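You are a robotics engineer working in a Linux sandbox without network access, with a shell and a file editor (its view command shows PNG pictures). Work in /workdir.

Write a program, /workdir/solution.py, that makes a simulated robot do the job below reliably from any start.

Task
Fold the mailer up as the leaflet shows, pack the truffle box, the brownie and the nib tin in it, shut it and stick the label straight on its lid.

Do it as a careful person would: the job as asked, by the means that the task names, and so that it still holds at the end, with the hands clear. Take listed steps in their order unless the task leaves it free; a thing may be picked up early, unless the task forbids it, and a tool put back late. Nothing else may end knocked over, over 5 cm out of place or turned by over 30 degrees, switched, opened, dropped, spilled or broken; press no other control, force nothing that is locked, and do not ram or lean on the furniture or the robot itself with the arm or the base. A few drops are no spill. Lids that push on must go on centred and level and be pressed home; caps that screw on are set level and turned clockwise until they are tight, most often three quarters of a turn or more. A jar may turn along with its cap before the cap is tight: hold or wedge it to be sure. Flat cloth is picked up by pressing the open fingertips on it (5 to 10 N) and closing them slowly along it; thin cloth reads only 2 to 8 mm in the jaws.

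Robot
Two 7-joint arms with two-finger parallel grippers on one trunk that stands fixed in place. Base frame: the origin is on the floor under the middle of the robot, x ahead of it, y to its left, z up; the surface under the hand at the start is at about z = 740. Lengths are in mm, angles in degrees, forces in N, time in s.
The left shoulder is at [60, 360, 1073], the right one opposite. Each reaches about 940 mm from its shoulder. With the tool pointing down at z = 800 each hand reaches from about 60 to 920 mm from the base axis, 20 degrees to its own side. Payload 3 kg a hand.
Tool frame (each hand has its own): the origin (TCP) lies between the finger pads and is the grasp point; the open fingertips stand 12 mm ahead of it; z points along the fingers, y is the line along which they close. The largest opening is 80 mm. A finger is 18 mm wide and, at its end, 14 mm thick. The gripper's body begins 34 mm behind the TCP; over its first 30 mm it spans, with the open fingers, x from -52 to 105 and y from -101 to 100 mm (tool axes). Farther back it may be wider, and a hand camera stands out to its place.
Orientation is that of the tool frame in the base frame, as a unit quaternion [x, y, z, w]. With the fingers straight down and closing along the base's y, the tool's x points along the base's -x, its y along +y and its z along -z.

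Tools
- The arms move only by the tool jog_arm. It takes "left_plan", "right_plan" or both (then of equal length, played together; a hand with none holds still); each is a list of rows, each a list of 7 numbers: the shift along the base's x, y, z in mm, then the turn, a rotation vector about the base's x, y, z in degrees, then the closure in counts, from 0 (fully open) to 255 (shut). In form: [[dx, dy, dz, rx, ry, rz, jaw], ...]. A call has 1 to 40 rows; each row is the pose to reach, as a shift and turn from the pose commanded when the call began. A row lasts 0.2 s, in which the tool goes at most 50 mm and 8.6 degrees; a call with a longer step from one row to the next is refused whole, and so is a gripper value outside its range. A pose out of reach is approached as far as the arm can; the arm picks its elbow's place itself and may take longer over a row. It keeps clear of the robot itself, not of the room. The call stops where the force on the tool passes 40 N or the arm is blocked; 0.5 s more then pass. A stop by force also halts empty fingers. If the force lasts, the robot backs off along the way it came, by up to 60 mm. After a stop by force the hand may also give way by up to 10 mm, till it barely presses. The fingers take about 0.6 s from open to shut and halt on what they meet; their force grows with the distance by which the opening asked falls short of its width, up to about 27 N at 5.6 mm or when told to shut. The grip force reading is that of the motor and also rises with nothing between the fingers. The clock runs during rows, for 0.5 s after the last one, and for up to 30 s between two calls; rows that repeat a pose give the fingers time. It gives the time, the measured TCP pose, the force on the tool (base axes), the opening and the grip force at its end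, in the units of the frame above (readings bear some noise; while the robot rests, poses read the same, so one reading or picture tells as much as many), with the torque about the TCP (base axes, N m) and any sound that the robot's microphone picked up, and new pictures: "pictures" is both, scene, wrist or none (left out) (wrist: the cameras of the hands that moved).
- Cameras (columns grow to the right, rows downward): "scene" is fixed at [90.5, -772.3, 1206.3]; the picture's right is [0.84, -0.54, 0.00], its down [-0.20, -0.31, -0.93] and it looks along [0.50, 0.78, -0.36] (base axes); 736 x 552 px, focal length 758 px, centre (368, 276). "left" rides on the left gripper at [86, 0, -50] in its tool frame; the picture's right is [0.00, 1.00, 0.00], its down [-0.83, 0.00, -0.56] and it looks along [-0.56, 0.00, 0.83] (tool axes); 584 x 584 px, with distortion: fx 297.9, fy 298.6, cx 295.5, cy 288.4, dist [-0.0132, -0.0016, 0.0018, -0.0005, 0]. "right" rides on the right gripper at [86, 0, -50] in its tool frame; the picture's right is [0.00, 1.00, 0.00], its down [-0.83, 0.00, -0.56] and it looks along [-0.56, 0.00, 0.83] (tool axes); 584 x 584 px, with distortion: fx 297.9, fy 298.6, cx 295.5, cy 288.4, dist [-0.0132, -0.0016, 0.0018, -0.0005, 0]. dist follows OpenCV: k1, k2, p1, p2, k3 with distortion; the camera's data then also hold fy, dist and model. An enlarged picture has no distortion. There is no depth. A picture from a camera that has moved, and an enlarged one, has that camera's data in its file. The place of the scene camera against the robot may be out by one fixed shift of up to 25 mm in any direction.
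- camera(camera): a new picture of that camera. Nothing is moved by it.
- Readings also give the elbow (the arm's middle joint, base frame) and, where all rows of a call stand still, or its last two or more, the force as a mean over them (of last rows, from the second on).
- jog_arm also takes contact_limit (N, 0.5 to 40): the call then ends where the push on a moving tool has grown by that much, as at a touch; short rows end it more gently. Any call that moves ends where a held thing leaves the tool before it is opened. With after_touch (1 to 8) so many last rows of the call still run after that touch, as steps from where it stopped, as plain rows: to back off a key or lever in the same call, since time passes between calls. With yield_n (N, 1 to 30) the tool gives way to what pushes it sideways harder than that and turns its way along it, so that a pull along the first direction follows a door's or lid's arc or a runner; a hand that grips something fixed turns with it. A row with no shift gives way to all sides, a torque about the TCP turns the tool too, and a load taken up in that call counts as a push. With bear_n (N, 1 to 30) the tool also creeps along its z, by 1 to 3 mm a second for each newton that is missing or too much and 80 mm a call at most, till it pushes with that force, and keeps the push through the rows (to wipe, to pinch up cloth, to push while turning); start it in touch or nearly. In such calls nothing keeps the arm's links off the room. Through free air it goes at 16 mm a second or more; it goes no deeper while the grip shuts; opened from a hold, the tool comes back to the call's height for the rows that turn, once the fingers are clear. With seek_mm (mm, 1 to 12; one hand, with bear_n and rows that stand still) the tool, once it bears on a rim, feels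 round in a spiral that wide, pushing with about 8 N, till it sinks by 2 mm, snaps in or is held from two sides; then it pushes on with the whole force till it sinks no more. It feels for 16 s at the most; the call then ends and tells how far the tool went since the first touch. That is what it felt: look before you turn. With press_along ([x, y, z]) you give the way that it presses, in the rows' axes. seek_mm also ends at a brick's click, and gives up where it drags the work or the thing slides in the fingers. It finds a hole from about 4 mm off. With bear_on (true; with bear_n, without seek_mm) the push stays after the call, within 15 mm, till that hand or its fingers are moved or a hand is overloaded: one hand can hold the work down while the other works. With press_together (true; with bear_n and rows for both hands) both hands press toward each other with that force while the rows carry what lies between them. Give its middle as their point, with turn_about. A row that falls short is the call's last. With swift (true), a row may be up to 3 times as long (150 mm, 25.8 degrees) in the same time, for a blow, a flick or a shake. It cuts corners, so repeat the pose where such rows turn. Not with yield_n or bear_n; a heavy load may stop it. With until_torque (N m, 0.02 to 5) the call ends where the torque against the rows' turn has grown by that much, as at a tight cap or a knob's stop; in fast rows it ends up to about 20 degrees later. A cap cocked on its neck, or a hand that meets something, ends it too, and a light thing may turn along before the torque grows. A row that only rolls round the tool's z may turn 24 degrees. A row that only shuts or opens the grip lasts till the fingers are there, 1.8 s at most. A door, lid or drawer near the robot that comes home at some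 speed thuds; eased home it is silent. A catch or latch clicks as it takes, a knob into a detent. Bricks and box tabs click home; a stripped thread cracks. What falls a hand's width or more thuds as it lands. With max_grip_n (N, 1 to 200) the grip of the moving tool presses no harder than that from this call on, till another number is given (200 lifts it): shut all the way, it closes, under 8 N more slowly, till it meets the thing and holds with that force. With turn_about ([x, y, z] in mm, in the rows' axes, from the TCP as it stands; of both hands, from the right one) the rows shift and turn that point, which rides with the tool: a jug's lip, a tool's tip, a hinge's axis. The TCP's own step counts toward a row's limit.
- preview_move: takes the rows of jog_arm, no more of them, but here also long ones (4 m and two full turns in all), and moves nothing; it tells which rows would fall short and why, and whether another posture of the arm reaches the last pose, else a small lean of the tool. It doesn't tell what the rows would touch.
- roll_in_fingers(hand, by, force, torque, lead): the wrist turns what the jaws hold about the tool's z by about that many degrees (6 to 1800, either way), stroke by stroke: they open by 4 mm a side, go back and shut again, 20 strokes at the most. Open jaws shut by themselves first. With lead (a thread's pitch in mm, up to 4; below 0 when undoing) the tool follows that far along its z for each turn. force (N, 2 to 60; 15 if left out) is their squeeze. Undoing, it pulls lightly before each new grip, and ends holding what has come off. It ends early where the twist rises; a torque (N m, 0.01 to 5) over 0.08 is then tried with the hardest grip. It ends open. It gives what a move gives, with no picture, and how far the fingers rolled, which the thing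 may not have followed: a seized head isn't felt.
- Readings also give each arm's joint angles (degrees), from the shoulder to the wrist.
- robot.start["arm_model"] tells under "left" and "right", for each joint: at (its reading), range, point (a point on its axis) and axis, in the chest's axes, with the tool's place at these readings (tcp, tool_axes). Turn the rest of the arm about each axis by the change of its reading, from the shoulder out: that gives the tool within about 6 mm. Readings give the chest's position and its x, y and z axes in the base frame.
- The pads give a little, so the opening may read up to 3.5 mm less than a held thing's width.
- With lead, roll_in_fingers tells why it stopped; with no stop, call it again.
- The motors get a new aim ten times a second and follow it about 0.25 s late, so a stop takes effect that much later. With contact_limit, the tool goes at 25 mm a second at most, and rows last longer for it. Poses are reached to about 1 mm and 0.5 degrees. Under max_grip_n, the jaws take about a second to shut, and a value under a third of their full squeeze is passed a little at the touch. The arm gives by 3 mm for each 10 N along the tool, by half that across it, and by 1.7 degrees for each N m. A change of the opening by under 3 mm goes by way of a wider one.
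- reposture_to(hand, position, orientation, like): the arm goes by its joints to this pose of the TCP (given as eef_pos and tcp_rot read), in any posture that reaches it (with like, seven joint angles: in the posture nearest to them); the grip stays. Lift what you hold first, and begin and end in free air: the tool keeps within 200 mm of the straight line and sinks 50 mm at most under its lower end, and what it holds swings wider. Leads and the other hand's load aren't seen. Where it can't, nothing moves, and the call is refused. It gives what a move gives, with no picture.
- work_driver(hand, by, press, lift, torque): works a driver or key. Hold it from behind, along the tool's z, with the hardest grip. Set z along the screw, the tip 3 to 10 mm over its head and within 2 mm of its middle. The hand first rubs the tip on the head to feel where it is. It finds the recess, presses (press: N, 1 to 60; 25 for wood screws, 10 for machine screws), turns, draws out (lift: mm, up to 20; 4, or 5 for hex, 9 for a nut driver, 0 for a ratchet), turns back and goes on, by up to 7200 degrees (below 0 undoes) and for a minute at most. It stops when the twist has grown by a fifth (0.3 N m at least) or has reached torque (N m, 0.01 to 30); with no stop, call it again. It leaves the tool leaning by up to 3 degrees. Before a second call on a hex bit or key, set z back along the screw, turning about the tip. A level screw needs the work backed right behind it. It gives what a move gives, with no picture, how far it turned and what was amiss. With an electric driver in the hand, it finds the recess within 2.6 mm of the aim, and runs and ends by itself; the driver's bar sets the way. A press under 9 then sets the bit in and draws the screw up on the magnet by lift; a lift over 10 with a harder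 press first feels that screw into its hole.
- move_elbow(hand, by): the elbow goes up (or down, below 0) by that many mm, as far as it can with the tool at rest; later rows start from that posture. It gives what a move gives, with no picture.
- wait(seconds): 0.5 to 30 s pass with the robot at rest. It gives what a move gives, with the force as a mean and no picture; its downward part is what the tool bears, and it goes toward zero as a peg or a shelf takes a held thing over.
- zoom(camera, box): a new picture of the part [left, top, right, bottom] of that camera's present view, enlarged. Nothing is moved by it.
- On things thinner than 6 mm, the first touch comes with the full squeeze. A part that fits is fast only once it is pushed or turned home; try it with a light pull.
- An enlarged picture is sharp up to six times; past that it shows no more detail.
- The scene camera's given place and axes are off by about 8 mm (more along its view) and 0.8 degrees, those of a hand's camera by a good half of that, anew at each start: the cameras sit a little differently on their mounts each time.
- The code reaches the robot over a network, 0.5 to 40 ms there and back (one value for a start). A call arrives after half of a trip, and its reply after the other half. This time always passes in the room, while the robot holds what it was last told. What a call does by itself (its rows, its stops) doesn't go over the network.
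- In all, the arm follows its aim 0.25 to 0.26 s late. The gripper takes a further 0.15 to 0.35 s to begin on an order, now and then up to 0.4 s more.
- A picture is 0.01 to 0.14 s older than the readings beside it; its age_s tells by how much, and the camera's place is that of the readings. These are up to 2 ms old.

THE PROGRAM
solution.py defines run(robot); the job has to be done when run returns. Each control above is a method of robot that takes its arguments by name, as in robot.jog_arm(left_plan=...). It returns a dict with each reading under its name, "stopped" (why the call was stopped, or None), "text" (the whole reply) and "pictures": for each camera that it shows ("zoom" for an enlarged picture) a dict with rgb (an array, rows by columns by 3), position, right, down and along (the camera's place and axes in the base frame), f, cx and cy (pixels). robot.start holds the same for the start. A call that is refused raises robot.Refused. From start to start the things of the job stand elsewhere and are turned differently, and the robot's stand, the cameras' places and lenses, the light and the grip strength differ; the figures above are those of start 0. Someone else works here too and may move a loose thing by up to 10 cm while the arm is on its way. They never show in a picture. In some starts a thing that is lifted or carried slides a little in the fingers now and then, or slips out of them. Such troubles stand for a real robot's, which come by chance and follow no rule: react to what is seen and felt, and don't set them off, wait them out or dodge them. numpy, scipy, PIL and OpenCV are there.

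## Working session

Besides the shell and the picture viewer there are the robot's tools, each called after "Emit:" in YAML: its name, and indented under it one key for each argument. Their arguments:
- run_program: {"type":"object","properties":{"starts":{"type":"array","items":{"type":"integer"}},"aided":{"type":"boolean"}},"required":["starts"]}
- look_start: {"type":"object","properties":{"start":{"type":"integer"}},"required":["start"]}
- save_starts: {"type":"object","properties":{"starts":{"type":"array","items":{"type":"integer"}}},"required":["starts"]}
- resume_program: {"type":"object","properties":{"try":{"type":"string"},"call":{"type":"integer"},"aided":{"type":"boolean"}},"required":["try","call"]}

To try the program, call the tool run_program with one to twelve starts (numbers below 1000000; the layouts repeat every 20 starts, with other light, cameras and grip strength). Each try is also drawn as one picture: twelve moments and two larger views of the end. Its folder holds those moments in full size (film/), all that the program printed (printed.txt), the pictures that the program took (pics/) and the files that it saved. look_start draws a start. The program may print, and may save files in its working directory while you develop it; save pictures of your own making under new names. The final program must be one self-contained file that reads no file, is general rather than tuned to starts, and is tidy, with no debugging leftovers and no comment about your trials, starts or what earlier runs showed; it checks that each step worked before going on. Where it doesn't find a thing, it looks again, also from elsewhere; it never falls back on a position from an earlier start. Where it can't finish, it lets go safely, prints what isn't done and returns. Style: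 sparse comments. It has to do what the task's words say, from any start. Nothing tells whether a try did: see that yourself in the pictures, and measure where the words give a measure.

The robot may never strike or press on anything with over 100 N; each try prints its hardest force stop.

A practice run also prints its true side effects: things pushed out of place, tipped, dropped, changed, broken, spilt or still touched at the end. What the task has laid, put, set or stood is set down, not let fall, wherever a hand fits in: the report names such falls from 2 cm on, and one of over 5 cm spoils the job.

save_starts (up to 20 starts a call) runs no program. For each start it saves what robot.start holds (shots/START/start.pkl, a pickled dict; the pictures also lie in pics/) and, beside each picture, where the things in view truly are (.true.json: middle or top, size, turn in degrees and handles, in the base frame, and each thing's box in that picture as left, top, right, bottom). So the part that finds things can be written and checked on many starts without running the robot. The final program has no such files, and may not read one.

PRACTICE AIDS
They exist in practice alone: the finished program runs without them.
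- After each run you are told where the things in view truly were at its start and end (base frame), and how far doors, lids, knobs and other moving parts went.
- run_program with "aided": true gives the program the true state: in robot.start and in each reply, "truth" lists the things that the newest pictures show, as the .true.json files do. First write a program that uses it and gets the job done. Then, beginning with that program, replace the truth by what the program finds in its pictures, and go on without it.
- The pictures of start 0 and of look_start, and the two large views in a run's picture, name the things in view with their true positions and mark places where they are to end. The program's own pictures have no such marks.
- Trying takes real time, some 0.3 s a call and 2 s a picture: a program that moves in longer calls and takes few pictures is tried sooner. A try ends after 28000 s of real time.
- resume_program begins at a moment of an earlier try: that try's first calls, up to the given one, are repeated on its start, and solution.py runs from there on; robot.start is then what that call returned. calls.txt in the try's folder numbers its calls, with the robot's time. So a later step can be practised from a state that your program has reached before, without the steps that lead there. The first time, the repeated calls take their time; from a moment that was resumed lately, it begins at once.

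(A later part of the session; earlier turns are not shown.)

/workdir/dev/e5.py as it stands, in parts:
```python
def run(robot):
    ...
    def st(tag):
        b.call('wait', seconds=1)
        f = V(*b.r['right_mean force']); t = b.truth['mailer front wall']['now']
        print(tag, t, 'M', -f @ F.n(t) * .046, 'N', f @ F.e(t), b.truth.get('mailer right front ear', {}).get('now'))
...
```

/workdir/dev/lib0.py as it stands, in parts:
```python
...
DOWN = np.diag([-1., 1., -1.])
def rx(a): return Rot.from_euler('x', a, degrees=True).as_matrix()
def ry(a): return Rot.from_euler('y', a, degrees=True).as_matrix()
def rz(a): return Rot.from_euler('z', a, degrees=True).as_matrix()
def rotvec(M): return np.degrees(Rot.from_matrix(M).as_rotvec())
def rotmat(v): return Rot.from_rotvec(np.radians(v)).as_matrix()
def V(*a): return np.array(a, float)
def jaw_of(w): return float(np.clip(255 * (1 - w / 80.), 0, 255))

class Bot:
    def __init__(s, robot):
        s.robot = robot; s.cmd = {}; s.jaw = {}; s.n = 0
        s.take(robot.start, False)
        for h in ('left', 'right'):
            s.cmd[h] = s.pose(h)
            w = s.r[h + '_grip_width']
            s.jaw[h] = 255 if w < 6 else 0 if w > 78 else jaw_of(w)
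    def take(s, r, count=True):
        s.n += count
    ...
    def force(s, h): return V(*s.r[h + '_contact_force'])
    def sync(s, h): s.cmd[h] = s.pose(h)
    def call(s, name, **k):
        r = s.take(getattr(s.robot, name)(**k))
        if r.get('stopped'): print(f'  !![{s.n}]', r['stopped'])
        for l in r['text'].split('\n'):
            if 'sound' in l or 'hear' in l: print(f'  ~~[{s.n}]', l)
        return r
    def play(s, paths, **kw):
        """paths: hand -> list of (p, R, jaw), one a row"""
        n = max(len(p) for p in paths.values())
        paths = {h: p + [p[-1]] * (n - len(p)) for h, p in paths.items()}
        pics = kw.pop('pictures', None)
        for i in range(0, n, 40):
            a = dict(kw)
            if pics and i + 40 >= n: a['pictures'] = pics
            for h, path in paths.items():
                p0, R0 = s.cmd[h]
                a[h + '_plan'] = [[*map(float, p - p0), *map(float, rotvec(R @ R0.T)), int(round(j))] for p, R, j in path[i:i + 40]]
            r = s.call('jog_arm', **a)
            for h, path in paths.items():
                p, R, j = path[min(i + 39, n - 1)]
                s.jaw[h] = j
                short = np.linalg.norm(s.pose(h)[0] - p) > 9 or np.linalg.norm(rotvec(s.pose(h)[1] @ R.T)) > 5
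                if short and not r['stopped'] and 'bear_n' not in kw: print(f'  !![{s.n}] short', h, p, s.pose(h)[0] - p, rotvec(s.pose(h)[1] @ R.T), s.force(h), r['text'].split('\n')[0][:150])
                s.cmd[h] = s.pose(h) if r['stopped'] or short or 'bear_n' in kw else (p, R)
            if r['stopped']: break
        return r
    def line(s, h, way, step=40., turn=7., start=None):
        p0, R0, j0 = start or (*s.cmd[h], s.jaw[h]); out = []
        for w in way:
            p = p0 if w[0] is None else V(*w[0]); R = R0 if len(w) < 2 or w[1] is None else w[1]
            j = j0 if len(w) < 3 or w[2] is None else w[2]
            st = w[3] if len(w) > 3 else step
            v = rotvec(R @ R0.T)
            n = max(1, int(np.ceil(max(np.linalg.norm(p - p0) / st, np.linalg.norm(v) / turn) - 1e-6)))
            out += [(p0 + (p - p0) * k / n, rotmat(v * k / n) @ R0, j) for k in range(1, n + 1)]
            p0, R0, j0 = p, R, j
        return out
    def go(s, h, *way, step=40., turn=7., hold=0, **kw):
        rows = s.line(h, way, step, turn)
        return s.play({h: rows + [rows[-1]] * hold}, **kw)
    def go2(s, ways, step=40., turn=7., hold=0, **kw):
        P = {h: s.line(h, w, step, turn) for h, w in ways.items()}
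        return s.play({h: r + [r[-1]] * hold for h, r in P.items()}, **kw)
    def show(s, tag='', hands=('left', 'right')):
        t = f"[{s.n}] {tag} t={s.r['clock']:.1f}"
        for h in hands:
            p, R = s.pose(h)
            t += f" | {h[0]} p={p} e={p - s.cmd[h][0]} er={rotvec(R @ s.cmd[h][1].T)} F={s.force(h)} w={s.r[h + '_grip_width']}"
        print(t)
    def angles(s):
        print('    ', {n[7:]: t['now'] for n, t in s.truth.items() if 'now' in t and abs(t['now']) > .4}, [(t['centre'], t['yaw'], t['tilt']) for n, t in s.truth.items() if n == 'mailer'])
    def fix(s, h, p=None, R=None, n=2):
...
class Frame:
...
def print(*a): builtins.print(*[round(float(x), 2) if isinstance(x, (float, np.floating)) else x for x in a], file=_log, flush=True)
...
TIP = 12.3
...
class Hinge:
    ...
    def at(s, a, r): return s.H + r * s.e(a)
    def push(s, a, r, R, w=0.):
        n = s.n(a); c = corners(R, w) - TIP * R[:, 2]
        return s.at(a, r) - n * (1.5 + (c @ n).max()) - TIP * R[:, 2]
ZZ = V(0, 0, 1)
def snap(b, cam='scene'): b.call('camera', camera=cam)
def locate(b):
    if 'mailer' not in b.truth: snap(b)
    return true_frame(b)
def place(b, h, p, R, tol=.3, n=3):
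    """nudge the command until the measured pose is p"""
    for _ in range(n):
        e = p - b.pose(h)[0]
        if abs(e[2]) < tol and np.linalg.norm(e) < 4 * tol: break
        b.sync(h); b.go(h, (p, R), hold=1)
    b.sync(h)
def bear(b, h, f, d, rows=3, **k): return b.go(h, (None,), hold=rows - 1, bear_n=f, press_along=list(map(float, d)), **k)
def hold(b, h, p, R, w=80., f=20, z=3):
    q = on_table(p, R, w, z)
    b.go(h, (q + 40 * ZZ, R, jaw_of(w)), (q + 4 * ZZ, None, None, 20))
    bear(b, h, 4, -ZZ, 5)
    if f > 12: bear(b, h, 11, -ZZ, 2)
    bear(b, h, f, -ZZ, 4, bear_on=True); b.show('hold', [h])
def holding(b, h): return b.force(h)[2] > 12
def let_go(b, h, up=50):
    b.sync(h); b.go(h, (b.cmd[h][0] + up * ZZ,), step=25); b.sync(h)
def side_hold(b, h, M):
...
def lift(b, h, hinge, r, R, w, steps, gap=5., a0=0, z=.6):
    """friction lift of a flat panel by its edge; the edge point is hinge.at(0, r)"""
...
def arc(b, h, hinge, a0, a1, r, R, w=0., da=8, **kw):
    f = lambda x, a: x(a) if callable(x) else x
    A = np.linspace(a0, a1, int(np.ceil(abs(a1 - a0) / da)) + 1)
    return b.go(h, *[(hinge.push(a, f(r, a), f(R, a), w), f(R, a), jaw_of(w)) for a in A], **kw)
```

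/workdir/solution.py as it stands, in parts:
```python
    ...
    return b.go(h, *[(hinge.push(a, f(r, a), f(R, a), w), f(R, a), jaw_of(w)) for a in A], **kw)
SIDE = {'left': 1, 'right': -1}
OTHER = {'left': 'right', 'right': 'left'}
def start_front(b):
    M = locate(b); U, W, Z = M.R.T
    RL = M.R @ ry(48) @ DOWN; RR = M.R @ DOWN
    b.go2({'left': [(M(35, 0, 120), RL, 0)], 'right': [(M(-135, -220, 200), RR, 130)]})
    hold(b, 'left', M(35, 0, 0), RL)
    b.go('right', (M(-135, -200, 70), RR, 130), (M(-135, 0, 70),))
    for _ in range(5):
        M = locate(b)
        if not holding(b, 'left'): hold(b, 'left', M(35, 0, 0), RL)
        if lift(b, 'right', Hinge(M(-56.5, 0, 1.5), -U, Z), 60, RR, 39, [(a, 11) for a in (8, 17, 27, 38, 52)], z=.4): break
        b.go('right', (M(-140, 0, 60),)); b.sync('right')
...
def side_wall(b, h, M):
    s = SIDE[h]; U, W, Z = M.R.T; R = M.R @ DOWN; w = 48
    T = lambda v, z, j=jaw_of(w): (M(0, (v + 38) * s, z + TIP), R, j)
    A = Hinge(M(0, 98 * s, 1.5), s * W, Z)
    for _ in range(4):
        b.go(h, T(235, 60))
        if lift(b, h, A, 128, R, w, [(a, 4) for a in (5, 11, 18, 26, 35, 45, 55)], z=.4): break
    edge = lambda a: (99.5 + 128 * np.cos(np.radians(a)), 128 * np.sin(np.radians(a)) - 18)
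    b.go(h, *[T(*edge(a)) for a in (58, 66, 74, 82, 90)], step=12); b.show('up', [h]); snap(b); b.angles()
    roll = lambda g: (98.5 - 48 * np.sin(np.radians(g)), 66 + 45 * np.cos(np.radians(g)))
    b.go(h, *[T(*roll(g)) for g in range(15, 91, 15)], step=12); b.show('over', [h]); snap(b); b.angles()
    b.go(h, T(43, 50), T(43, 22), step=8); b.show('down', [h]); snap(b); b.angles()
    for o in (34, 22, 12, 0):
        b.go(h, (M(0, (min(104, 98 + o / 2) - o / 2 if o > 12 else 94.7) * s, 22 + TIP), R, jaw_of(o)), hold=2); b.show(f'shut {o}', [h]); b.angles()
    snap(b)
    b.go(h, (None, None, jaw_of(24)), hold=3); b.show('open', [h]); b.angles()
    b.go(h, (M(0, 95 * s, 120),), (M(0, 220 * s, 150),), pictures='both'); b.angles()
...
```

```bash
cd /workdir/dev
python3 - <<'E'
s=open('lib0.py').read()
s=s.replace('''class Bot:
''','''SIDE = {'left': 1, 'right': -1}
OTHER = {'left': 'right', 'right': 'left'}
def split(R, h):
    """lean (rotation vector) and roll of a tool, the roll within that wrist's range"""
    axis = np.cross(V(0, 0, -1), R[:, 2]); n = np.linalg.norm(axis)
    lean = axis / max(n, 1e-9) * np.degrees(np.arctan2(n, -R[2, 2]))
    Q = rotmat(lean).T @ R @ DOWN; s = SIDE[h]
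    return np.r_[lean, s * ((s * np.degrees(np.arctan2(Q[1, 0], Q[0, 0])) + 245) % 360 - 245)]
def join(o): return rotmat(o[:3]) @ rz(o[3]) @ DOWN
class Fail(Exception): pass
class Bot:
''')
s=s.replace('''            v = rotvec(R @ R0.T)
            n = max(1, int(np.ceil(max(np.linalg.norm(p - p0) / st, np.linalg.norm(v) / turn) - 1e-6)))
            out += [(p0 + (p - p0) * k / n, rotmat(v * k / n) @ R0, j) for k in range(1, n + 1)]
''','''            o0 = split(R0, h); v = split(R, h) - o0
            n = max(1, int(np.ceil(max(np.linalg.norm(p - p0) / st, np.linalg.norm(v) * 1.15 / turn) - 1e-6)))
            out += [(p0 + (p - p0) * k / n, join(o0 + v * k / n), j) for k in range(1, n + 1)]
''')
s=s.replace('''s.force(h), r['text'].split('\\n')[0][:150])''','''s.force(h), s.r[h + '_joint angles'])
                if np.linalg.norm(s.pose(h)[0] - p) > 25 and not r['stopped'] and 'bear_n' not in kw: raise Fail('short')''')
s=s.replace('''        if r.get('stopped'): print(f'  !![{s.n}]', r['stopped'])''','''        if r.get('stopped'): print(f'  !![{s.n}]', r['stopped'][:95])
        if 'blocked' in (r.get('stopped') or ''): print(s.r['left_joint angles'], s.r['right_joint angles']); raise Fail('blocked')''')
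s=s.replace('''        print('    ', {n[7:]: t['now'] for n, t in s.truth.items() if 'now' in t and abs(t['now']) > .4}, [(t['centre'], t['yaw'], t['tilt']) for n, t in s.truth.items() if n == 'mailer'])''',
'''        ab = lambda n: ''.join(w[0] if w in ('left', 'right', 'front', 'back') else w[:4].title() for w in n.split()[1:])
        print('    ', ' '.join(f"{ab(n)}={t['now']:.0f}" for n, t in sorted(s.truth.items()) if 'now' in t and abs(t['now']) > 1.4), *[(*map(int, t['centre']), int(t['yaw']), t['tilt']) for n, t in s.truth.items() if n == 'mailer'])''')
s=s.replace('''            t += f" | {h[0]} p={p} e={p - s.cmd[h][0]} er={rotvec(R @ s.cmd[h][1].T)} F={s.force(h)} w={s.r[h + '_grip_width']}"''',
'''            t += f" | {h[0]} e={p - s.cmd[h][0]} F={s.force(h)} w={s.r[h + '_grip_width']}"''')
s=s.replace('''    b.sync(h); b.go(h, (b.cmd[h][0] + up * ZZ,), step=25); b.sync(h)''','''    b.sync(h); b.go(h, (b.cmd[h][0] + up * ZZ,), step=25, hold=1); b.sync(h)''')
open('lib0.py','w').write(s)
E
cat > steps.py <<'E'
def lift_front(b, h, M, push=7):
    U, W, Z = M.R.T; w = 39; half = w / 2 + 14; j = jaw_of(w)
    def pose(o, ua, za, ub, zb):
        R = M.R @ rz(-np.degrees((ua - ub) / 2 / half)) @ rx(np.degrees((za - zb) / 2 / half)) @ DOWN
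        return o + U * (ua + ub) / 2 + Z * (za + zb) / 2 - R @ V(-8.8, 0, TIP), R, j
    start = (0, 0, -3.5, 0)
    q, R, _ = pose(M(-121.5, 0, .4), *start)
    b.go(h, (q + 30 * ZZ, R, j), (q + 2.5 * ZZ, None, None, 15)); place(b, h, q, R)
    r = bear(b, h, 4, U, 6); b.show('edge', [h])
    if r['stopped'] or (b.pose(h)[0] - q) @ U > 13 or bear(b, h, push, U, 2)['stopped']: return False
    both = lambda a: (60 * (1 - np.cos(np.radians(a))), 60 * np.sin(np.radians(a)) - 7) * 2
    last = start; out = []
    for rows in ([(0, 3.5, -3, 0), (.4, 7, -3, 0), (.4, 7, .4, 0), (-3, 7, .4, 0)], [(-1.5, 7, 1.6, 7), both(20)], [both(27), both(34)], [both(43), both(52)]):
        o = b.cmd[h][0] - pose(0, *last)[0]; last = rows[-1]
        r = b.play({h: [pose(o, *k) for k in rows + rows[-1:]]}, bear_n=push, press_along=list(U))
        out.append(list(np.round(M.R.T @ b.force(h), 1)[[0, 2]].tolist()) + [b.truth.get('mailer front wall', {}).get('now')])
        ok = not r['stopped'] and -b.force(h) @ U > 2
        if not ok: break
    print('lift', ok, out); b.angles()
    return ok
def front_wall(b):
    M = locate(b); U, W, Z = M.R.T
    h = 'left' if U[1] < -.15 else 'right'; o = OTHER[h]; s = SIDE[h]
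    RH = M.R @ ry(48) @ DOWN
    b.go2({o: [(M(35, 0, 120), RH, 0)], h: [(M(-135, 0, 200) + V(0, 220 * s, 0), M.R @ DOWN, 130)]})
    hold(b, o, M(35, 0, 0), RH)
    b.go(h, (M(-135, 0, 70) + V(0, 200 * s, 0),), (M(-135, 0, 70),))
    for _ in range(5):
        M = locate(b)
        if not holding(b, o): hold(b, o, M(35, 0, 0), RH)
        if lift_front(b, h, M): break
        b.go(h, (M(-140, 0, 60),)); b.sync(h)
    else: raise Fail('front')
    M = locate(b); U, W, Z = M.R.T
    R = M.R @ ry(-28) @ DOWN; F = Hinge(M(-56.5, 0, 1.5), -U, Z)
    arc(b, h, F, 60, 130, 46, R, 39)
    arc(b, h, F, 130, 146, 46, R, 39, da=5, hold=1); b.show('146', [h]); b.angles()
    arc(b, h, F, 140, 65, 46, R, 39)
    b.go(h, (M(-130, 0, 100),), (M(-130, 0, 160) + V(0, 200 * s, 0),)); b.angles()
    let_go(b, o, 100)
def park(b, *hands):
    b.go2({h: [(V(430, 260 * SIDE[h], 980), DOWN, 0)] for h in hands}, hold=1)
def carry(b, h, T):
    M = locate(b); s = SIDE[h]; Q = rz(-90 * s) @ DOWN
    b.go(h, (M(-59, 0, 130), M.R @ Q, jaw_of(56)), (M(-59, 0, 42),), (M(-56.5, 0, 42), None, 255, 2), hold=3); b.show('pinched', [h])
    b.go(h, (M(-56.5, 0, 45),), (T(-56.5, 0, 45), T.R @ Q), (T(-56.5, 0, 42),), step=15, turn=4, hold=1)
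    b.go(h, (None, None, jaw_of(40)), hold=2); b.go(h, (T(-56.5, 0, 130),)); b.angles()
def back_wall(b):
    M = locate(b); U, W, Z = M.R.T
    RL = M.R @ ry(-15) @ DOWN
    RW = M.R @ rz(-24) @ rx(22) @ rz(90) @ DOWN
    b.go('right', (M(100, -220, 200), RW, 255))
    b.go('left', (M(-15, 35, 140), RL))
    hold(b, 'left', M(-15, 35, 0), RL); b.angles()
    for _ in range(5):
        M = locate(b); B = Hinge(M(56.5, -103, 1.5), U, Z)
        if not holding(b, 'left'): hold(b, 'left', M(-15, 35, 0), RL)
        ok = lift(b, 'right', B, 158, RW, 0, [(4, 8), (9, 8), (15, 7), (22, 6), (29, 5), (35, 5)])
        b.go('right', (b.cmd['right'][0] + 15 * ZZ * (not ok),), (M(245, -112, 70),), step=15); b.angles(); b.sync('right')
        if ok and lift(b, 'right', B, 158, RW, 0, [(12, 5), (20, 5), (29, 4), (38, 4), (48, 4), (58, 4)], a0=6, z=2, gap=7): break
    else: raise Fail('lid')
    M = locate(b); U, W, Z = M.R.T
    B = Hinge(M(56.5, -110, 1.5), U, Z)
    Rf = lambda a: M.R @ rz(np.interp(a, [58, 85], [-24, 0])) @ rx(np.interp(a, [58, 85], [22, 28])) @ rz(90) @ DOWN
    rr = lambda a: np.interp(a, [58, 90], [147, 138])
    arc(b, 'right', B, 64, 114, rr, Rf, da=5, hold=1); b.show('114'); b.angles()
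    arc(b, 'right', B, 110, 50, 138, Rf(90))
    b.go('right', (B.push(50, 138, Rf(90)) - 70 * W,)); b.angles()
    R = M.R @ rx(20) @ rz(90) @ DOWN; B = Hinge(M(56.5, 0, 1.5), U, Z)
    far = lambda a, w: B.at(a, 224) - U * (w / 2 - 1.5) - 16 * ZZ
    b.go('right', (M(180, -170, 240), R, 0), (far(30, 80) + 130 * ZZ,), (far(30, 80) + 15 * ZZ,)); b.show('over tuck', ['right']); b.angles()
    b.go('right', *[(far(a, 80),) for a in (38, 46, 54, 62, 70, 76)], step=20); b.angles()
    b.go('right', (far(76, 3), None, 255, 8), hold=2); b.show('tuck', ['right']); b.angles()
    b.sync('left'); b.go('left', (M(-15, 35, 110),), (M(-40, 220, 160),), step=25); b.sync('left')
    b.go('right', *[(far(a, 3),) for a in (82, 88)], step=10)
    bear(b, 'right', 4, -ZZ, 3); bear(b, 'right', 10, -ZZ, 4, bear_on=True); b.show('upright', ['right']); b.angles()
def ear(b, h, M, end):
    """end: +1 back, -1 front"""
    s = SIDE[h]; R = M.R @ rx(-65 * s) @ rz(90 * s) @ DOWN; w = 36
    def T(d, v, w=w): return M(end * (56.5 - d + w / 2 + 7), v * s, 30) - R @ V(0, 0, TIP), R, jaw_of(w)
    p = T(-22, 185)[0]
    b.go(h, (p + 50 * ZZ, R, jaw_of(w)), (p,), T(-22, 128))
    b.go(h, T(0, 128), T(14, 122), T(24, 108), T(26, 95), T(25, 76), step=8, hold=1); b.show('ear in', [h]); b.angles()
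    b.go(h, (*T(11, 76, 5)[:2], 255, 3), hold=2); b.show('ear flat', [h]); b.angles()
    b.go(h, (*T(25, 76), 4), hold=1)
    b.go(h, T(25, 150), T(0, 185), step=15); b.angles()
def side_wall(b, h, M):
    s = SIDE[h]; U, W, Z = M.R.T; R = M.R @ DOWN; w = 48; u = -4
    T = lambda v, z, j=jaw_of(w): (M(u, (v + 38) * s, z + TIP), R, j)
    A = Hinge(M(u, 98 * s, 1.5), s * W, Z)
    b.go(h, (M(-30, 220 * s, 110),), T(235, 90))
    for _ in range(4):
        b.go(h, T(235, 60))
        if lift(b, h, A, 128, R, w, [(a, 4) for a in (5, 11, 18, 26, 35, 45, 55)], z=.4): break
    else: raise Fail('flap')
    edge = lambda a: (99.5 + 128 * np.cos(np.radians(a)), 128 * np.sin(np.radians(a)) - 18)
    b.go(h, *[T(*edge(a)) for a in (58, 66, 74, 82, 90)], step=12); b.show('up', [h]); snap(b); b.angles()
    roll = lambda g: (98.5 - 48 * np.sin(np.radians(g)), 66 + 45 * np.cos(np.radians(g)))
    b.go(h, *[T(*roll(g)) for g in range(15, 91, 15)], step=12); b.show('over'); b.angles()
    b.go(h, T(43, 50), T(43, 22), step=8); b.show('down'); b.angles()
    for o in (34, 22, 12, 0):
        b.go(h, (M(u, (min(104, 98 + o / 2) - o / 2 if o > 12 else 94.7) * s, 22 + TIP), R, jaw_of(o)), hold=2); b.show(f'shut {o}', [h]); b.angles()
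    b.go(h, (None, None, jaw_of(24)), hold=3); b.show('open', [h]); b.angles()
    b.go(h, (M(u, 95 * s, 120),), (M(-20, 220 * s, 150),), pictures='both'); b.angles()
E
cat > e6.py <<'E'
def run(robot):
    b = Bot(robot)
    try:
        front_wall(b); park(b, 'left', 'right')
        print('=== front done', b.n)
        carry(b, 'right', Frame((500, 0), 0))
        back_wall(b)
        print('=== walls done', b.n)
        ear(b, 'left', locate(b), 1); ear(b, 'left', locate(b), -1)
        print('=== ears done', b.n)
        side_wall(b, 'left', locate(b))
    except Fail as e: print('FAIL', e)
E
cat lib0.py steps.py e6.py > ../solution.py; python3 -c "
exec(open('../solution.py').read().replace(\"open('log.txt', 'w')\",'None'))
print(split(rx(-65)@rz(90)@DOWN,'left'), split(rz(180)@DOWN,'left'), split(rz(180)@DOWN,'right'), np.abs(join(split(rx(22)@rz(66)@DOWN,'right'))-rx(22)@rz(66)@DOWN).max())"
```

```text
[-65.   0.  -0.  90.] [   0.    0.    0. -180.] [  0.   0.   0. 180.] 0.0
```

Emit:
run_program:
  starts: [19]
  aided: true

```text
start 19: the program ran to its end; ended at 177 s after 107 calls; force stops 1, the hardest at 40 N; side effects: post box flap is still touched; picture: runs/029_start19/film.png
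truly, at the start (base frame, mm): mailer middle [503.0, 12.0, 741.0], turned -96.0 degrees; truffle box middle [825.0, 437.0, 770.0], turned -135.0 degrees; mailer inside top [507.0, 11.0, 743.0], turned -96.0 degrees; brownie middle [765.0, 377.0, 761.0], turned -132.0 degrees; nib tin middle [706.0, 319.0, 763.0], turned -45.0 degrees; label middle [711.0, -360.0, 815.0], turned -76.0 degrees; mailer right outer wall middle [489.0, -116.0, 741.0], turned to -0.0 degrees (shut 90.0, open 0.0); mailer right wall top middle [485.0, -150.0, 741.0], turned to 0.0 degrees (shut 90.0, open 0.0); mailer right front ear middle [405.0, -98.0, 741.0], turned to -0.0 degrees (shut 90.0, open 0.0); mailer right back ear middle [575.0, -117.0, 741.0], turned to 0.0 degrees (shut 90.0, open 0.0); mailer right inner wall middle [481.0, -183.0, 741.0], turned to 0.0 degrees (shut 90.0, open 0.0); mailer front wall middle [417.0, 21.0, 741.0], turned to 0.0 degrees (shut 90.0, open 0.0); mailer back wall middle [590.0, 2.0, 741.0], turned to -0.0 degrees (shut 90.0, open 0.0); mailer left inner wall middle [524.0, 207.0, 741.0], turned to 0.0 degrees (shut 90.0, open 0.0); mailer left wall top middle [521.0, 174.0, 741.0], turned to 0.0 degrees (shut 90.0, open 0.0); mailer right lid wing middle [663.0, -116.0, 741.0], turned to 0.0 degrees (shut 90.0, open 0.0)
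truly, at the end (base frame, mm): mailer middle [419.0, -3.0, 741.0], turned -91.0 degrees; truffle box middle [825.0, 437.0, 770.0], turned -135.0 degrees; mailer inside top [423.0, -3.0, 743.0], turned -91.0 degrees; brownie middle [765.0, 377.0, 761.0], turned -132.0 degrees; nib tin middle [706.0, 319.0, 763.0], turned -45.0 degrees; label middle [711.0, -360.0, 815.0], turned -76.0 degrees; mailer tuck flap middle [562.0, -5.0, 915.0], turned to 27.1 degrees (shut 90.0, open 0.0); mailer lid middle [536.0, -5.0, 840.0], turned to 6.4 degrees (shut 90.0, open 0.0); mailer left inner wall middle [422.0, 187.0, 773.0], turned to 0.2 degrees (shut 90.0, open 0.0); mailer left lid wing middle [538.0, 105.0, 841.0], turned to 0.5 degrees (shut 90.0, open 0.0); mailer right lid wing middle [534.0, -114.0, 841.0], turned to 1.2 degrees (shut 90.0, open 0.0); mailer left wall top middle [421.0, 158.0, 758.0], turned to 13.2 degrees (shut 90.0, open 0.0); mailer left front ear middle [369.0, 108.0, 776.0], turned to 52.7 degrees (shut 90.0, open 0.0); mailer left outer wall middle [421.0, 125.0, 749.0], turned to 14.1 degrees (shut 90.0, open 0.0); mailer back wall middle [493.0, -4.0, 767.0], turned to 55.5 degrees (shut 90.0, open 0.0); mailer left back ear middle [473.0, 92.0, 780.0], turned to 89.1 degrees (shut 90.0, open 0.0)
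truly, parts that move: mailer right outer wall turns from 90 (shut) to 0 (open) degrees: -0 at the start, -0 to 0.5 on the way, 0.1 at the end; mailer right wall top turns from 90 (shut) to 0 (open) degrees: 0 at the start, 0 to 0 on the way, -0 at the end; mailer right front ear turns from 90 (shut) to 0 (open) degrees: -0 at the start, -13.1 to -0 on the way, -0.9 at the end; mailer right back ear turns from 90 (shut) to 0 (open) degrees: 0 at the start, 0 to 0.1 on the way, 0.1 at the end; mailer right inner wall turns from 90 (shut) to 0 (open) degrees: 0 at the start, 0 to 0 on the way, -0 at the end; mailer front wall turns from 90 (shut) to 0 (open) degrees: 0 at the start, 0 to 141.5 on the way, 63.7 at the end; mailer back wall turns from 90 (shut) to 0 (open) degrees: -0 at the start, -0 to 106.8 on the way, 55.5 at the end; mailer left inner wall turns from 90 (shut) to 0 (open) degrees: 0 at the start, 0 to 14.1 on the way, 0.2 at the end
```

```bash
cd /workdir; ./L 1 220
```

```text
/workdir/runs/029_start19
[5] hold t=7.5 | l e=[0. 0. 0.] F=[-2.8  2.4 18.6] w=79.8
[9] edge t=15.2 | r e=[0. 0. 0.] F=[-3.5  1.2 -0.1] w=38.9
  !![12] stopped in row 3 (left hand): the force on the tool passed its limit at 40 N (the readings are 
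lift False [[-7.4, 0.8, 5.1], [-0.7, 0.6, 0.0]]
      (506, 11, 741, -96, 0)
[17] hold t=25.0 | l e=[0. 0. 0.] F=[-3.8  3.4 21.1] w=79.8
[21] edge t=29.7 | r e=[0. 0. 0.] F=[-3.9  0.1  2.7] w=39.0
lift True [[-8.6, 0.7, 4.9], [-3.5, -3.1, 10.6], [-6.3, -1.3, 17.2], [-2.9, -2.1, 32.3]]
     bWall=4 fWall=32 (509, 10, 745, -96, 4)
[28] 146 t=40.8 | r e=[-1.7  0.9  3.3] F=[-6.3 -1.2  4.8] w=39.0
     fWall=142 lfEar=-13 rfEar=-13 (510, 10, 741, -96, 0)
     fWall=73 (510, 10, 741, -96, 0)
  !![31] short left [548.2   3.9 857.7] [ -3.5   1.4 -10.3] [0.1 0.3 0.1] [-0.2 -0.4  0.1] [20.7, 55.8, 14.0, 68.3, 8.4, 100.1, 25.4]
=== front done 32
[33] pinched t=56.6 | r e=[1.5 1.1 1.1] F=[0.7 1.  1.8] w=2.7
     fWall=73 (501, -1, 742, -90, 0)
[42] hold t=71.8 | l e=[0. 0. 0.] F=[-3.6  4.3 19.2] w=79.8
     fWall=73 (501, -1, 741, -90, 0)
[47] edge t=78.4 | r e=[0. 0. 0.] F=[ 3.8 -0.9 -0.2] w=0.0
lift True [(4, 5.8, 0.8), (9, 6.1, 0.1), (15, 5.9, 0.8), (22, 6.7, 1.1), (29, 4.3, 2.0), (35, 4.8, 1.4)]
     bWall=26 fWall=73 Lid=13 rLidWing=10 (501, -1, 741, -91, 0)
     bWall=5 fWall=73 Lid=-2 (501, -1, 741, -91, 0)
[59] edge t=92.5 | r e=[0. 0. 0.] F=[-0.1 -0.5 -0.6] w=0.0
lift True [(12, 6.1, 1.0), (20, 5.1, 0.6), (29, 4.7, 0.8), (38, 5.0, 1.5), (48, 4.3, 2.6), (58, 4.1, 2.2)]
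     bWall=47 fWall=73 Lid=13 rLidWing=9 (500, -2, 741, -91, 0)
[66] 114 t=102.1 | l e=[-0.5 -1.5  0. ] F=[-3.2 -0.5 20.4] w=79.8 | r e=[ 0.2  0.9 -2.1] F=[ 6.2 -0.3 -0.3] w=0.0
     bWall=107 fWall=73 Lid=6 rLidWing=14 TuckFlap=-10 (500, -3, 741, -91, 0)
     bWall=47 fWall=73 (500, -3, 741, -91, 0)
[69] over tuck t=108.5 | r e=[-1.7  3.5 -0.1] F=[-0.1 -0.3 -0.2] w=79.9
     bWall=35 fWall=73 Lid=3 (500, -3, 741, -91, 0)
     bWall=70 fWall=73 Lid=8 (500, -3, 741, -91, 0)
[71] tuck t=113.3 | r e=[-3.2  1.7 -4.8] F=[-2.1  2.  -0.8] w=2.5
     bWall=67 fWall=73 Lid=9 TuckFlap=12 (501, -2, 742, -91, 0)
[75] upright t=120.6 | r e=[0. 0. 0.] F=[1.  2.  8.9] w=2.5
     bWall=68 Lid=16 TuckFlap=6 (471, -2, 742, -91, 0)
=== walls done 75
  !![76] short left [576.9 135.3 775.2] [-2.8  9.6 -1.9] [ 0.5 -0.  -0.5] [-1.9 14.6 -5.1] [-2.4, 40.8, 10.2, 118.1, 80.7, 58.9, 24.8]
  !![77] short left [529.   84.1 775.2] [ 1.2 -8.9  1.5] [-0.6 -0.1  0.5] [-1.2  2.1  0. ] [1.1, 38.7, 15.7, 123.7, 91.2, 53.5, 19.9]
[77] ear in t=129.0 | l e=[0. 0. 0.] F=[-1.2  2.1  0. ] w=36.2
     bWall=64 lbEar=142 lOuteWall=2 Lid=16 TuckFlap=10 (461, -8, 743, -91, 1)
[78] ear flat t=130.8 | l e=[-0.3 -4.   2. ] F=[ 1.4 -6.5  3.9] w=5.3
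     bWall=86 lbEar=172 Lid=-13 TuckFlap=16 (470, -4, 741, -90, 0)
     bWall=70 lbEar=93 Lid=9 TuckFlap=11 (467, -3, 741, -91, 0)
[82] ear in t=139.9 | l e=[-0.   3.1  0.4] F=[-1.7  7.8  1.7] w=36.5
     fWall=85 lbEar=93 lfEar=97 Lid=11 TuckFlap=14 (458, -16, 741, -85, 0)
[83] ear flat t=141.1 | l e=[-0.4  1.3  0. ] F=[-4.3  5.1  1.3] w=0.0
     fWall=92 lbEar=92 lfEar=99 Lid=13 TuckFlap=13 (460, -18, 742, -84, 0)
     bWall=58 lbEar=92 lfEar=53 Lid=10 TuckFlap=21 (435, -2, 742, -91, 0)
=== ears done 85
[90] edge t=153.6 | l e=[0. 0. 0.] F=[-0.7  2.8 -0.5] w=47.7
lift True [(5, 2.8, 1.1), (11, 2.0, 0.8), (18, 1.4, 0.8), (26, 2.6, 1.4), (35, 2.6, 0.2), (45, 2.5, 0.8), (55, 2.4, 0.4)]
     bWall=55 lbEar=92 lfEar=60 lInneWall=14 lOuteWall=41 lWallTop=17 Lid=7 TuckFlap=26 (420, -5, 742, -91, 0)
[98] up t=164.0 | l e=[-0.1  0.3 -0.7] F=[0.4 0.2 0.3] w=47.9
     bWall=55 lbEar=92 lfEar=53 lOuteWall=14 lWallTop=13 Lid=7 TuckFlap=27 (419, -3, 742, -91, 0)
[100] over t=166.6 | l e=[ 0.6  0.8 -0.4] F=[-1.  -0.1 -0.3] w=47.9 | r e=[ -1.2  -0.4 -18.4] F=[0.2 0.6 1.8] w=2.5
     bWall=55 fWall=64 lbEar=92 lfEar=53 lOuteWall=14 lWallTop=13 Lid=7 TuckFlap=27 (419, -3, 742, -91, 0)
[101] down t=168.5 | l e=[-0.2  0.7 -0.2] F=[0.5 0.  0.7] w=47.9 | r e=[ -1.2  -0.4 -18.4] F=[-0.1  0.2  2.8] w=2.5
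     bWall=55 fWall=64 lbEar=92 lfEar=53 lOuteWall=14 lWallTop=13 Lid=7 TuckFlap=27 (419, -3, 741, -91, 0)
[102] shut 34 t=169.7 | l e=[ 0.3  0.4 -0.3] F=[ 0.9  0.1 -0.5] w=34.2
     bWall=55 fWall=64 lbEar=92 lfEar=53 lOuteWall=14 lWallTop=13 Lid=7 TuckFlap=27 (419, -3, 741, -91, 0)
[103] shut 22 t=170.8 | l e=[ 0.8  0.4 -0.4] F=[-0.5  0.  -0.5] w=21.9
     bWall=55 fWall=64 lbEar=92 lfEar=53 lOuteWall=14 lWallTop=13 Lid=6 TuckFlap=27 (419, -3, 742, -91, 0)
[104] shut 12 t=171.9 | l e=[ 0.5  0.1 -0.3] F=[-0.4 -0.8  0.1] w=12.2
     bWall=55 fWall=64 lbEar=92 lfEar=53 lOuteWall=14 lWallTop=13 Lid=6 TuckFlap=27 (419, -3, 742, -91, 0)
[105] shut 0 t=173.2 | l e=[-0.2  0.3 -0.3] F=[-0.3 -1.1  0.8] w=2.2
     bWall=55 fWall=64 lbEar=89 lfEar=53 lOuteWall=14 lWallTop=13 Lid=6 TuckFlap=27 (419, -3, 742, -91, 0)
[106] open t=174.9 | l e=[-0.2  0.3 -0.3] F=[ 0.5  1.2 -0.3] w=24.2
     bWall=55 fWall=64 lbEar=89 lfEar=53 lOuteWall=14 lWallTop=13 Lid=6 TuckFlap=27 (419, -3, 742, -91, 0)
     bWall=55 lbEar=89 lfEar=53 lOuteWall=14 lWallTop=13 Lid=6 TuckFlap=27 (419, -3, 742, -91, 0)
```

```bash
cd /workdir/dev
sed -n '64,69p' ../runs/029_start19/calls.txt; cat >> steps.py <<'E'
def pinch_front(b, h, M, press=13):
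    s = SIDE[h]; R = M.R @ rx(-15 * s) @ rz(-90 * s) @ DOWN
    b.go(h, (M(-66, 75 * s, 130), R, jaw_of(56)), (M(-66, 55 * s, 47),), (M(-56.5, 55 * s, 47), R, 255, 2), hold=3)
    bear(b, h, 5, -ZZ, 3); bear(b, h, press, -ZZ, 4, bear_on=True); b.show('pinch', [h]); b.angles()
def tcp_for(P, R, y=0.): return P - R @ V(0, y, TIP)
def back_ear(b, h, M):
    s = SIDE[h]; U, W, Z = M.R.T
    R = M.R @ rx(-60 * s) @ rz(90 * s) @ DOWN
    T = lambda u, v, z: (tcp_for(M(u, v * s, z), R), R, 255)
    b.go(h, T(0, 180, 45), T(115, 180, 26), T(115, 130, 24)); b.show('behind', [h]); b.angles()
    b.go(h, T(75, 130, 24), T(55, 124, 30), T(40, 114, 35), step=10, hold=1); b.show('back ear 1', [h]); b.angles()
    b.go(h, T(50, 150, 35), T(45, 200, 60), step=15); b.angles()
    R = M.R @ DOWN; w = 48
    T = lambda u, v, z: (M(u, (v + 38) * s, z + TIP), R, jaw_of(w))
    b.go(h, T(45, 175, 80), T(45, 152, 24))
    b.go(h, T(45, 140, 24), T(40, 125, 28), T(35, 105, 32), T(33, 85, 32), T(40, 68, 30), T(50, 62, 26), step=8, hold=1); b.show('back ear 2', [h]); b.angles()
    b.go(h, T(33, 90, 32), T(33, 150, 40), step=15); b.angles()
E
cat > e7.py <<'E'
def run(robot):
    b = Bot(robot)
    try:
        snap(b); b.angles(); M = locate(b)
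        b.go('right', (M(100, -220, 200),))
        b.sync('left'); b.go('left', (M(-15, 35, 110),), (M(-40, 220, 160),), step=25); b.sync('left')
        pinch_front(b, 'right', locate(b))
        ear(b, 'left', locate(b), -1); back_ear(b, 'left', locate(b))
        print('=== ears done', b.n)
        side_wall(b, 'left', locate(b))
    except Fail as e: print('FAIL', e)
E
cat lib0.py steps.py e7.py > ../solution.py
```

```text
64 98.1 s jog_arm
65 99.2 s jog_arm
66 102.1 s jog_arm
67 104.5 s jog_arm
68 105.4 s jog_arm
69 108.5 s jog_arm
```

Emit:
resume_program:
  try: "029_start19"
  call: 68
  aided: true

```text
start 19: the program ran to its end; ended at 173 s after 45 calls; force stops 2, the hardest at 40 N; side effects: post box is still touched; post box front is still touched; picture: runs/030_start19/film.png
truly, at the start (base frame, mm): mailer middle [503.0, 12.0, 741.0], turned -96.0 degrees; truffle box middle [825.0, 437.0, 770.0], turned -135.0 degrees; mailer inside top [507.0, 11.0, 743.0], turned -96.0 degrees; brownie middle [765.0, 377.0, 761.0], turned -132.0 degrees; nib tin middle [706.0, 319.0, 763.0], turned -45.0 degrees; label middle [711.0, -360.0, 815.0], turned -76.0 degrees; mailer right outer wall middle [489.0, -116.0, 741.0], turned to -0.0 degrees (shut 90.0, open 0.0); mailer right wall top middle [485.0, -150.0, 741.0], turned to 0.0 degrees (shut 90.0, open 0.0); mailer right front ear middle [405.0, -98.0, 741.0], turned to -0.0 degrees (shut 90.0, open 0.0); mailer right back ear middle [575.0, -117.0, 741.0], turned to 0.0 degrees (shut 90.0, open 0.0); mailer right inner wall middle [481.0, -183.0, 741.0], turned to 0.0 degrees (shut 90.0, open 0.0); mailer front wall middle [417.0, 21.0, 741.0], turned to 0.0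 degrees (shut 90.0, open 0.0); mailer back wall middle [590.0, 2.0, 741.0], turned to -0.0 degrees (shut 90.0, open 0.0); mailer left inner wall middle [524.0, 207.0, 741.0], turned to 0.0 degrees (shut 90.0, open 0.0); mailer left wall top middle [521.0, 174.0, 741.0], turned to 0.0 degrees (shut 90.0, open 0.0); mailer right lid wing middle [663.0, -116.0, 741.0], turned to 0.0 degrees (shut 90.0, open 0.0)
truly, at the end (base frame, mm): mailer middle [509.0, 10.0, 742.0], turned -96.0 degrees; truffle box middle [825.0, 437.0, 770.0], turned -135.0 degrees; mailer inside top [513.0, 9.0, 743.0], turned -96.0 degrees; brownie middle [765.0, 377.0, 761.0], turned -132.0 degrees; nib tin middle [706.0, 319.0, 763.0], turned -45.0 degrees; label middle [711.0, -360.0, 815.0], turned -76.0 degrees; mailer front wall middle [422.0, 19.0, 741.0], turned to 0.0 degrees (shut 90.0, open 0.0); mailer left inner wall middle [529.0, 203.0, 763.0], turned to 0.8 degrees (shut 90.0, open 0.0); mailer right front ear middle [411.0, -100.0, 742.0], turned to 0.0 degrees (shut 90.0, open 0.0); mailer right outer wall middle [495.0, -118.0, 742.0], turned to 0.0 degrees (shut 90.0, open 0.0); mailer left wall top middle [526.0, 170.0, 755.0], turned to 0.9 degrees (shut 90.0, open 0.0); mailer right wall top middle [491.0, -152.0, 742.0], turned to -0.0 degrees (shut 90.0, open 0.0); mailer left outer wall middle [522.0, 137.0, 748.0], turned to 12.1 degrees (shut 90.0, open 0.0); mailer right inner wall middle [488.0, -185.0, 742.0], turned to -0.0 degrees (shut 90.0, open 0.0); mailer back wall middle [595.0, 1.0, 742.0], turned to -0.0 degrees (shut 90.0, open 0.0); mailer right back ear middle [581.0, -118.0, 742.0], turned to 0.0 degrees (shut 90.0, open 0.0)
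truly, parts that move: mailer right outer wall turns from 90 (shut) to 0 (open) degrees: -0 at the start, -0 to -0 on the way, 0 at the end; mailer right wall top turns from 90 (shut) to 0 (open) degrees: 0 at the start, 0 to 0 on the way, -0 at the end; mailer right front ear turns from 90 (shut) to 0 (open) degrees: -0 at the start, -0 to -0 on the way, 0 at the end; mailer right back ear turns from 90 (shut) to 0 (open) degrees: 0 at the start, 0 to 0 on the way, 0 at the end; mailer right inner wall turns from 90 (shut) to 0 (open) degrees: 0 at the start, 0 to 0 on the way, -0 at the end; mailer front wall turns from 90 (shut) to 0 (open) degrees: 0 at the start, 0 to 1 on the way, 0 at the end; mailer back wall turns from 90 (shut) to 0 (open) degrees: -0 at the start, -0 to -0 on the way, -0 at the end; mailer left inner wall turns from 90 (shut) to 0 (open) degrees: 0 at the start, -0.2 to 12.8 on the way, 0.8 at the end
```

```bash
cd /workdir; ./L 1 220
```

```text
/workdir/runs/030_start19
      (508, 10, 741, -96, 0)
[6] pinch t=111.3 | r e=[0. 0. 0.] F=[ 1.  -0.2  1.2] w=0.1
      (508, 10, 741, -96, 0)
[8] ear in t=119.5 | l e=[ 0.1  1.  -1. ] F=[-0.3 -0.5  0.1] w=36.4
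      (508, 10, 742, -96, 0)
[9] ear flat t=120.6 | l e=[ 0.5  0.6 -1.9] F=[-0.6  0.5 -0.9] w=0.0
      (508, 10, 742, -96, 0)
      (508, 10, 742, -96, 0)
[12] behind t=126.3 | l e=[-0.8  1.6 -0.2] F=[-0.6  0.8 -0.5] w=0.0
      (508, 10, 742, -96, 0)
[13] back ear 1 t=128.8 | l e=[ 0.5  0.7 -0.6] F=[-0.1 -0.4 -0.1] w=0.0
      (508, 10, 742, -96, 0)
      (508, 10, 742, -96, 0)
[16] back ear 2 t=139.2 | l e=[-0.7  1.2 -0.9] F=[ 0.  -0.8  0.2] w=47.5
      (508, 10, 742, -96, 0)
      (508, 10, 742, -96, 0)
=== ears done 17
[22] edge t=147.4 | l e=[0. 0. 0.] F=[0.3 2.1 0.3] w=47.3
lift False [(5, 2.6, 0.5), (11, 4.4, 0.7), (18, 3.0, 1.8), (26, 1.7, 0.8), (35, 2.9, 0.4), (45, 1.3, 1.1)]
     lInneWall=13 lOuteWall=33 lWallTop=14 (508, 10, 742, -96, 0)
[32] edge t=158.8 | l e=[0. 0. 0.] F=[0.1 4.2 0. ] w=47.1
lift False [(5, 0.5, 0.4)]
     lOuteWall=11 (508, 10, 742, -96, 0)
[39] edge t=166.4 | l e=[0. 0. 0.] F=[0.6 2.9 0.7] w=47.1
lift False [(5, -0.2, 0.1)]
     lOuteWall=12 (509, 10, 742, -96, 0)
[44] edge t=172.3 | l e=[0. 0. 0.] F=[0.6 4.2 0.7] w=46.9
lift False [(5, 0.5, 1.1)]
     lOuteWall=12 (509, 10, 742, -96, 0)
FAIL flap
```

```bash
cd /workdir; cat > dev/lay.py <<'E'
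import json,glob,numpy as np
for k in range(20):
    T={}
    for f in glob.glob(f'/workdir/shots/{k}/pics/*.true.json'):
        for t in json.load(open(f))['things']: T[t['name']]=t
    m=T.get('mailer'); g=lambda n: (tuple(int(x) for x in T[n]['centre'][:2])+(int(T[n].get('yaw',0)),)) if n in T else None
    print(k,'M',(int(m['centre'][0]),int(m['centre'][1]),int(m['yaw']+90)) if m else None,'tin',g('nib tin'),'truf',g('truffle box'),'label',g('label'),'leaf',g('mailer leaflet'))
E
python3 dev/lay.py
```

```text
0 M (365, -91, 1) tin (765, 262, 70) truf (608, 319, -20) label (544, -389, -118) leaf (797, -147, -86)
1 M (353, 95, -8) tin (672, 354, 36) truf (574, 489, -54) label (501, -352, -70) leaf None
2 M (388, -58, 22) tin (661, 349, 179) truf (657, 182, 89) label (568, -399, -88) leaf None
3 M (468, -3, -21) tin (576, 358, -142) truf (679, 227, 128) label (606, -348, -108) leaf None
4 M (585, -106, 124) tin (500, 360, -132) truf (623, 248, 138) label (617, -384, -89) leaf None
5 M (419, -48, 13) tin (436, 287, -106) truf (597, 241, 164) label (540, -391, -95) leaf (845, -105, -108)
6 M (570, -112, 136) tin (697, 431, 117) truf (547, 356, 27) label (599, -327, -104) leaf None
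7 M (568, -59, -39) tin (631, 194, 12) truf (595, 357, -78) label (602, -460, -61) leaf None
8 M (466, 16, -22) tin (693, 297, -16) truf (739, 457, -106) label (598, -343, -80) leaf None
9 M (471, 13, -20) tin (595, 327, 104) truf (433, 288, 14) label (517, -383, -75) leaf None
10 M (388, 14, 31) tin (437, 468, -126) truf (573, 371, 144) label (519, -303, -58) leaf (816, 70, -89)
11 M (609, -48, -27) tin (726, 405, -144) truf (825, 270, 126) label (765, -347, -101) leaf None
12 M (420, -2, 35) tin (505, 290, -11) truf (535, 454, -101) label (553, -292, -118) leaf None
13 M (512, 5, 233) tin (609, 411, 169) truf (579, 247, 79) label (525, -390, -75) leaf None
14 M (408, 3, 8) tin (357, 381, -102) truf (520, 346, 168) label (515, -374, -67) leaf (798, -6, -88)
15 M (459, 24, 7) tin (656, 293, 60) truf (510, 375, -30) label (556, -289, -116) leaf None
16 M (444, -5, -13) tin (456, 278, -93) truf (623, 268, 177) label (597, -338, -87) leaf (879, -121, -97)
17 M (441, 19, 20) tin (517, 367, -76) truf (678, 409, -166) label (562, -322, -119) leaf (852, -11, -103)
18 M (458, 42, 10) tin (586, 382, -61) truf (732, 464, -151) label (666, -279, -103) leaf None
19 M (503, 12, -6) tin (706, 319, -45) truf (825, 437, -135) label (711, -360, -76) leaf None
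```

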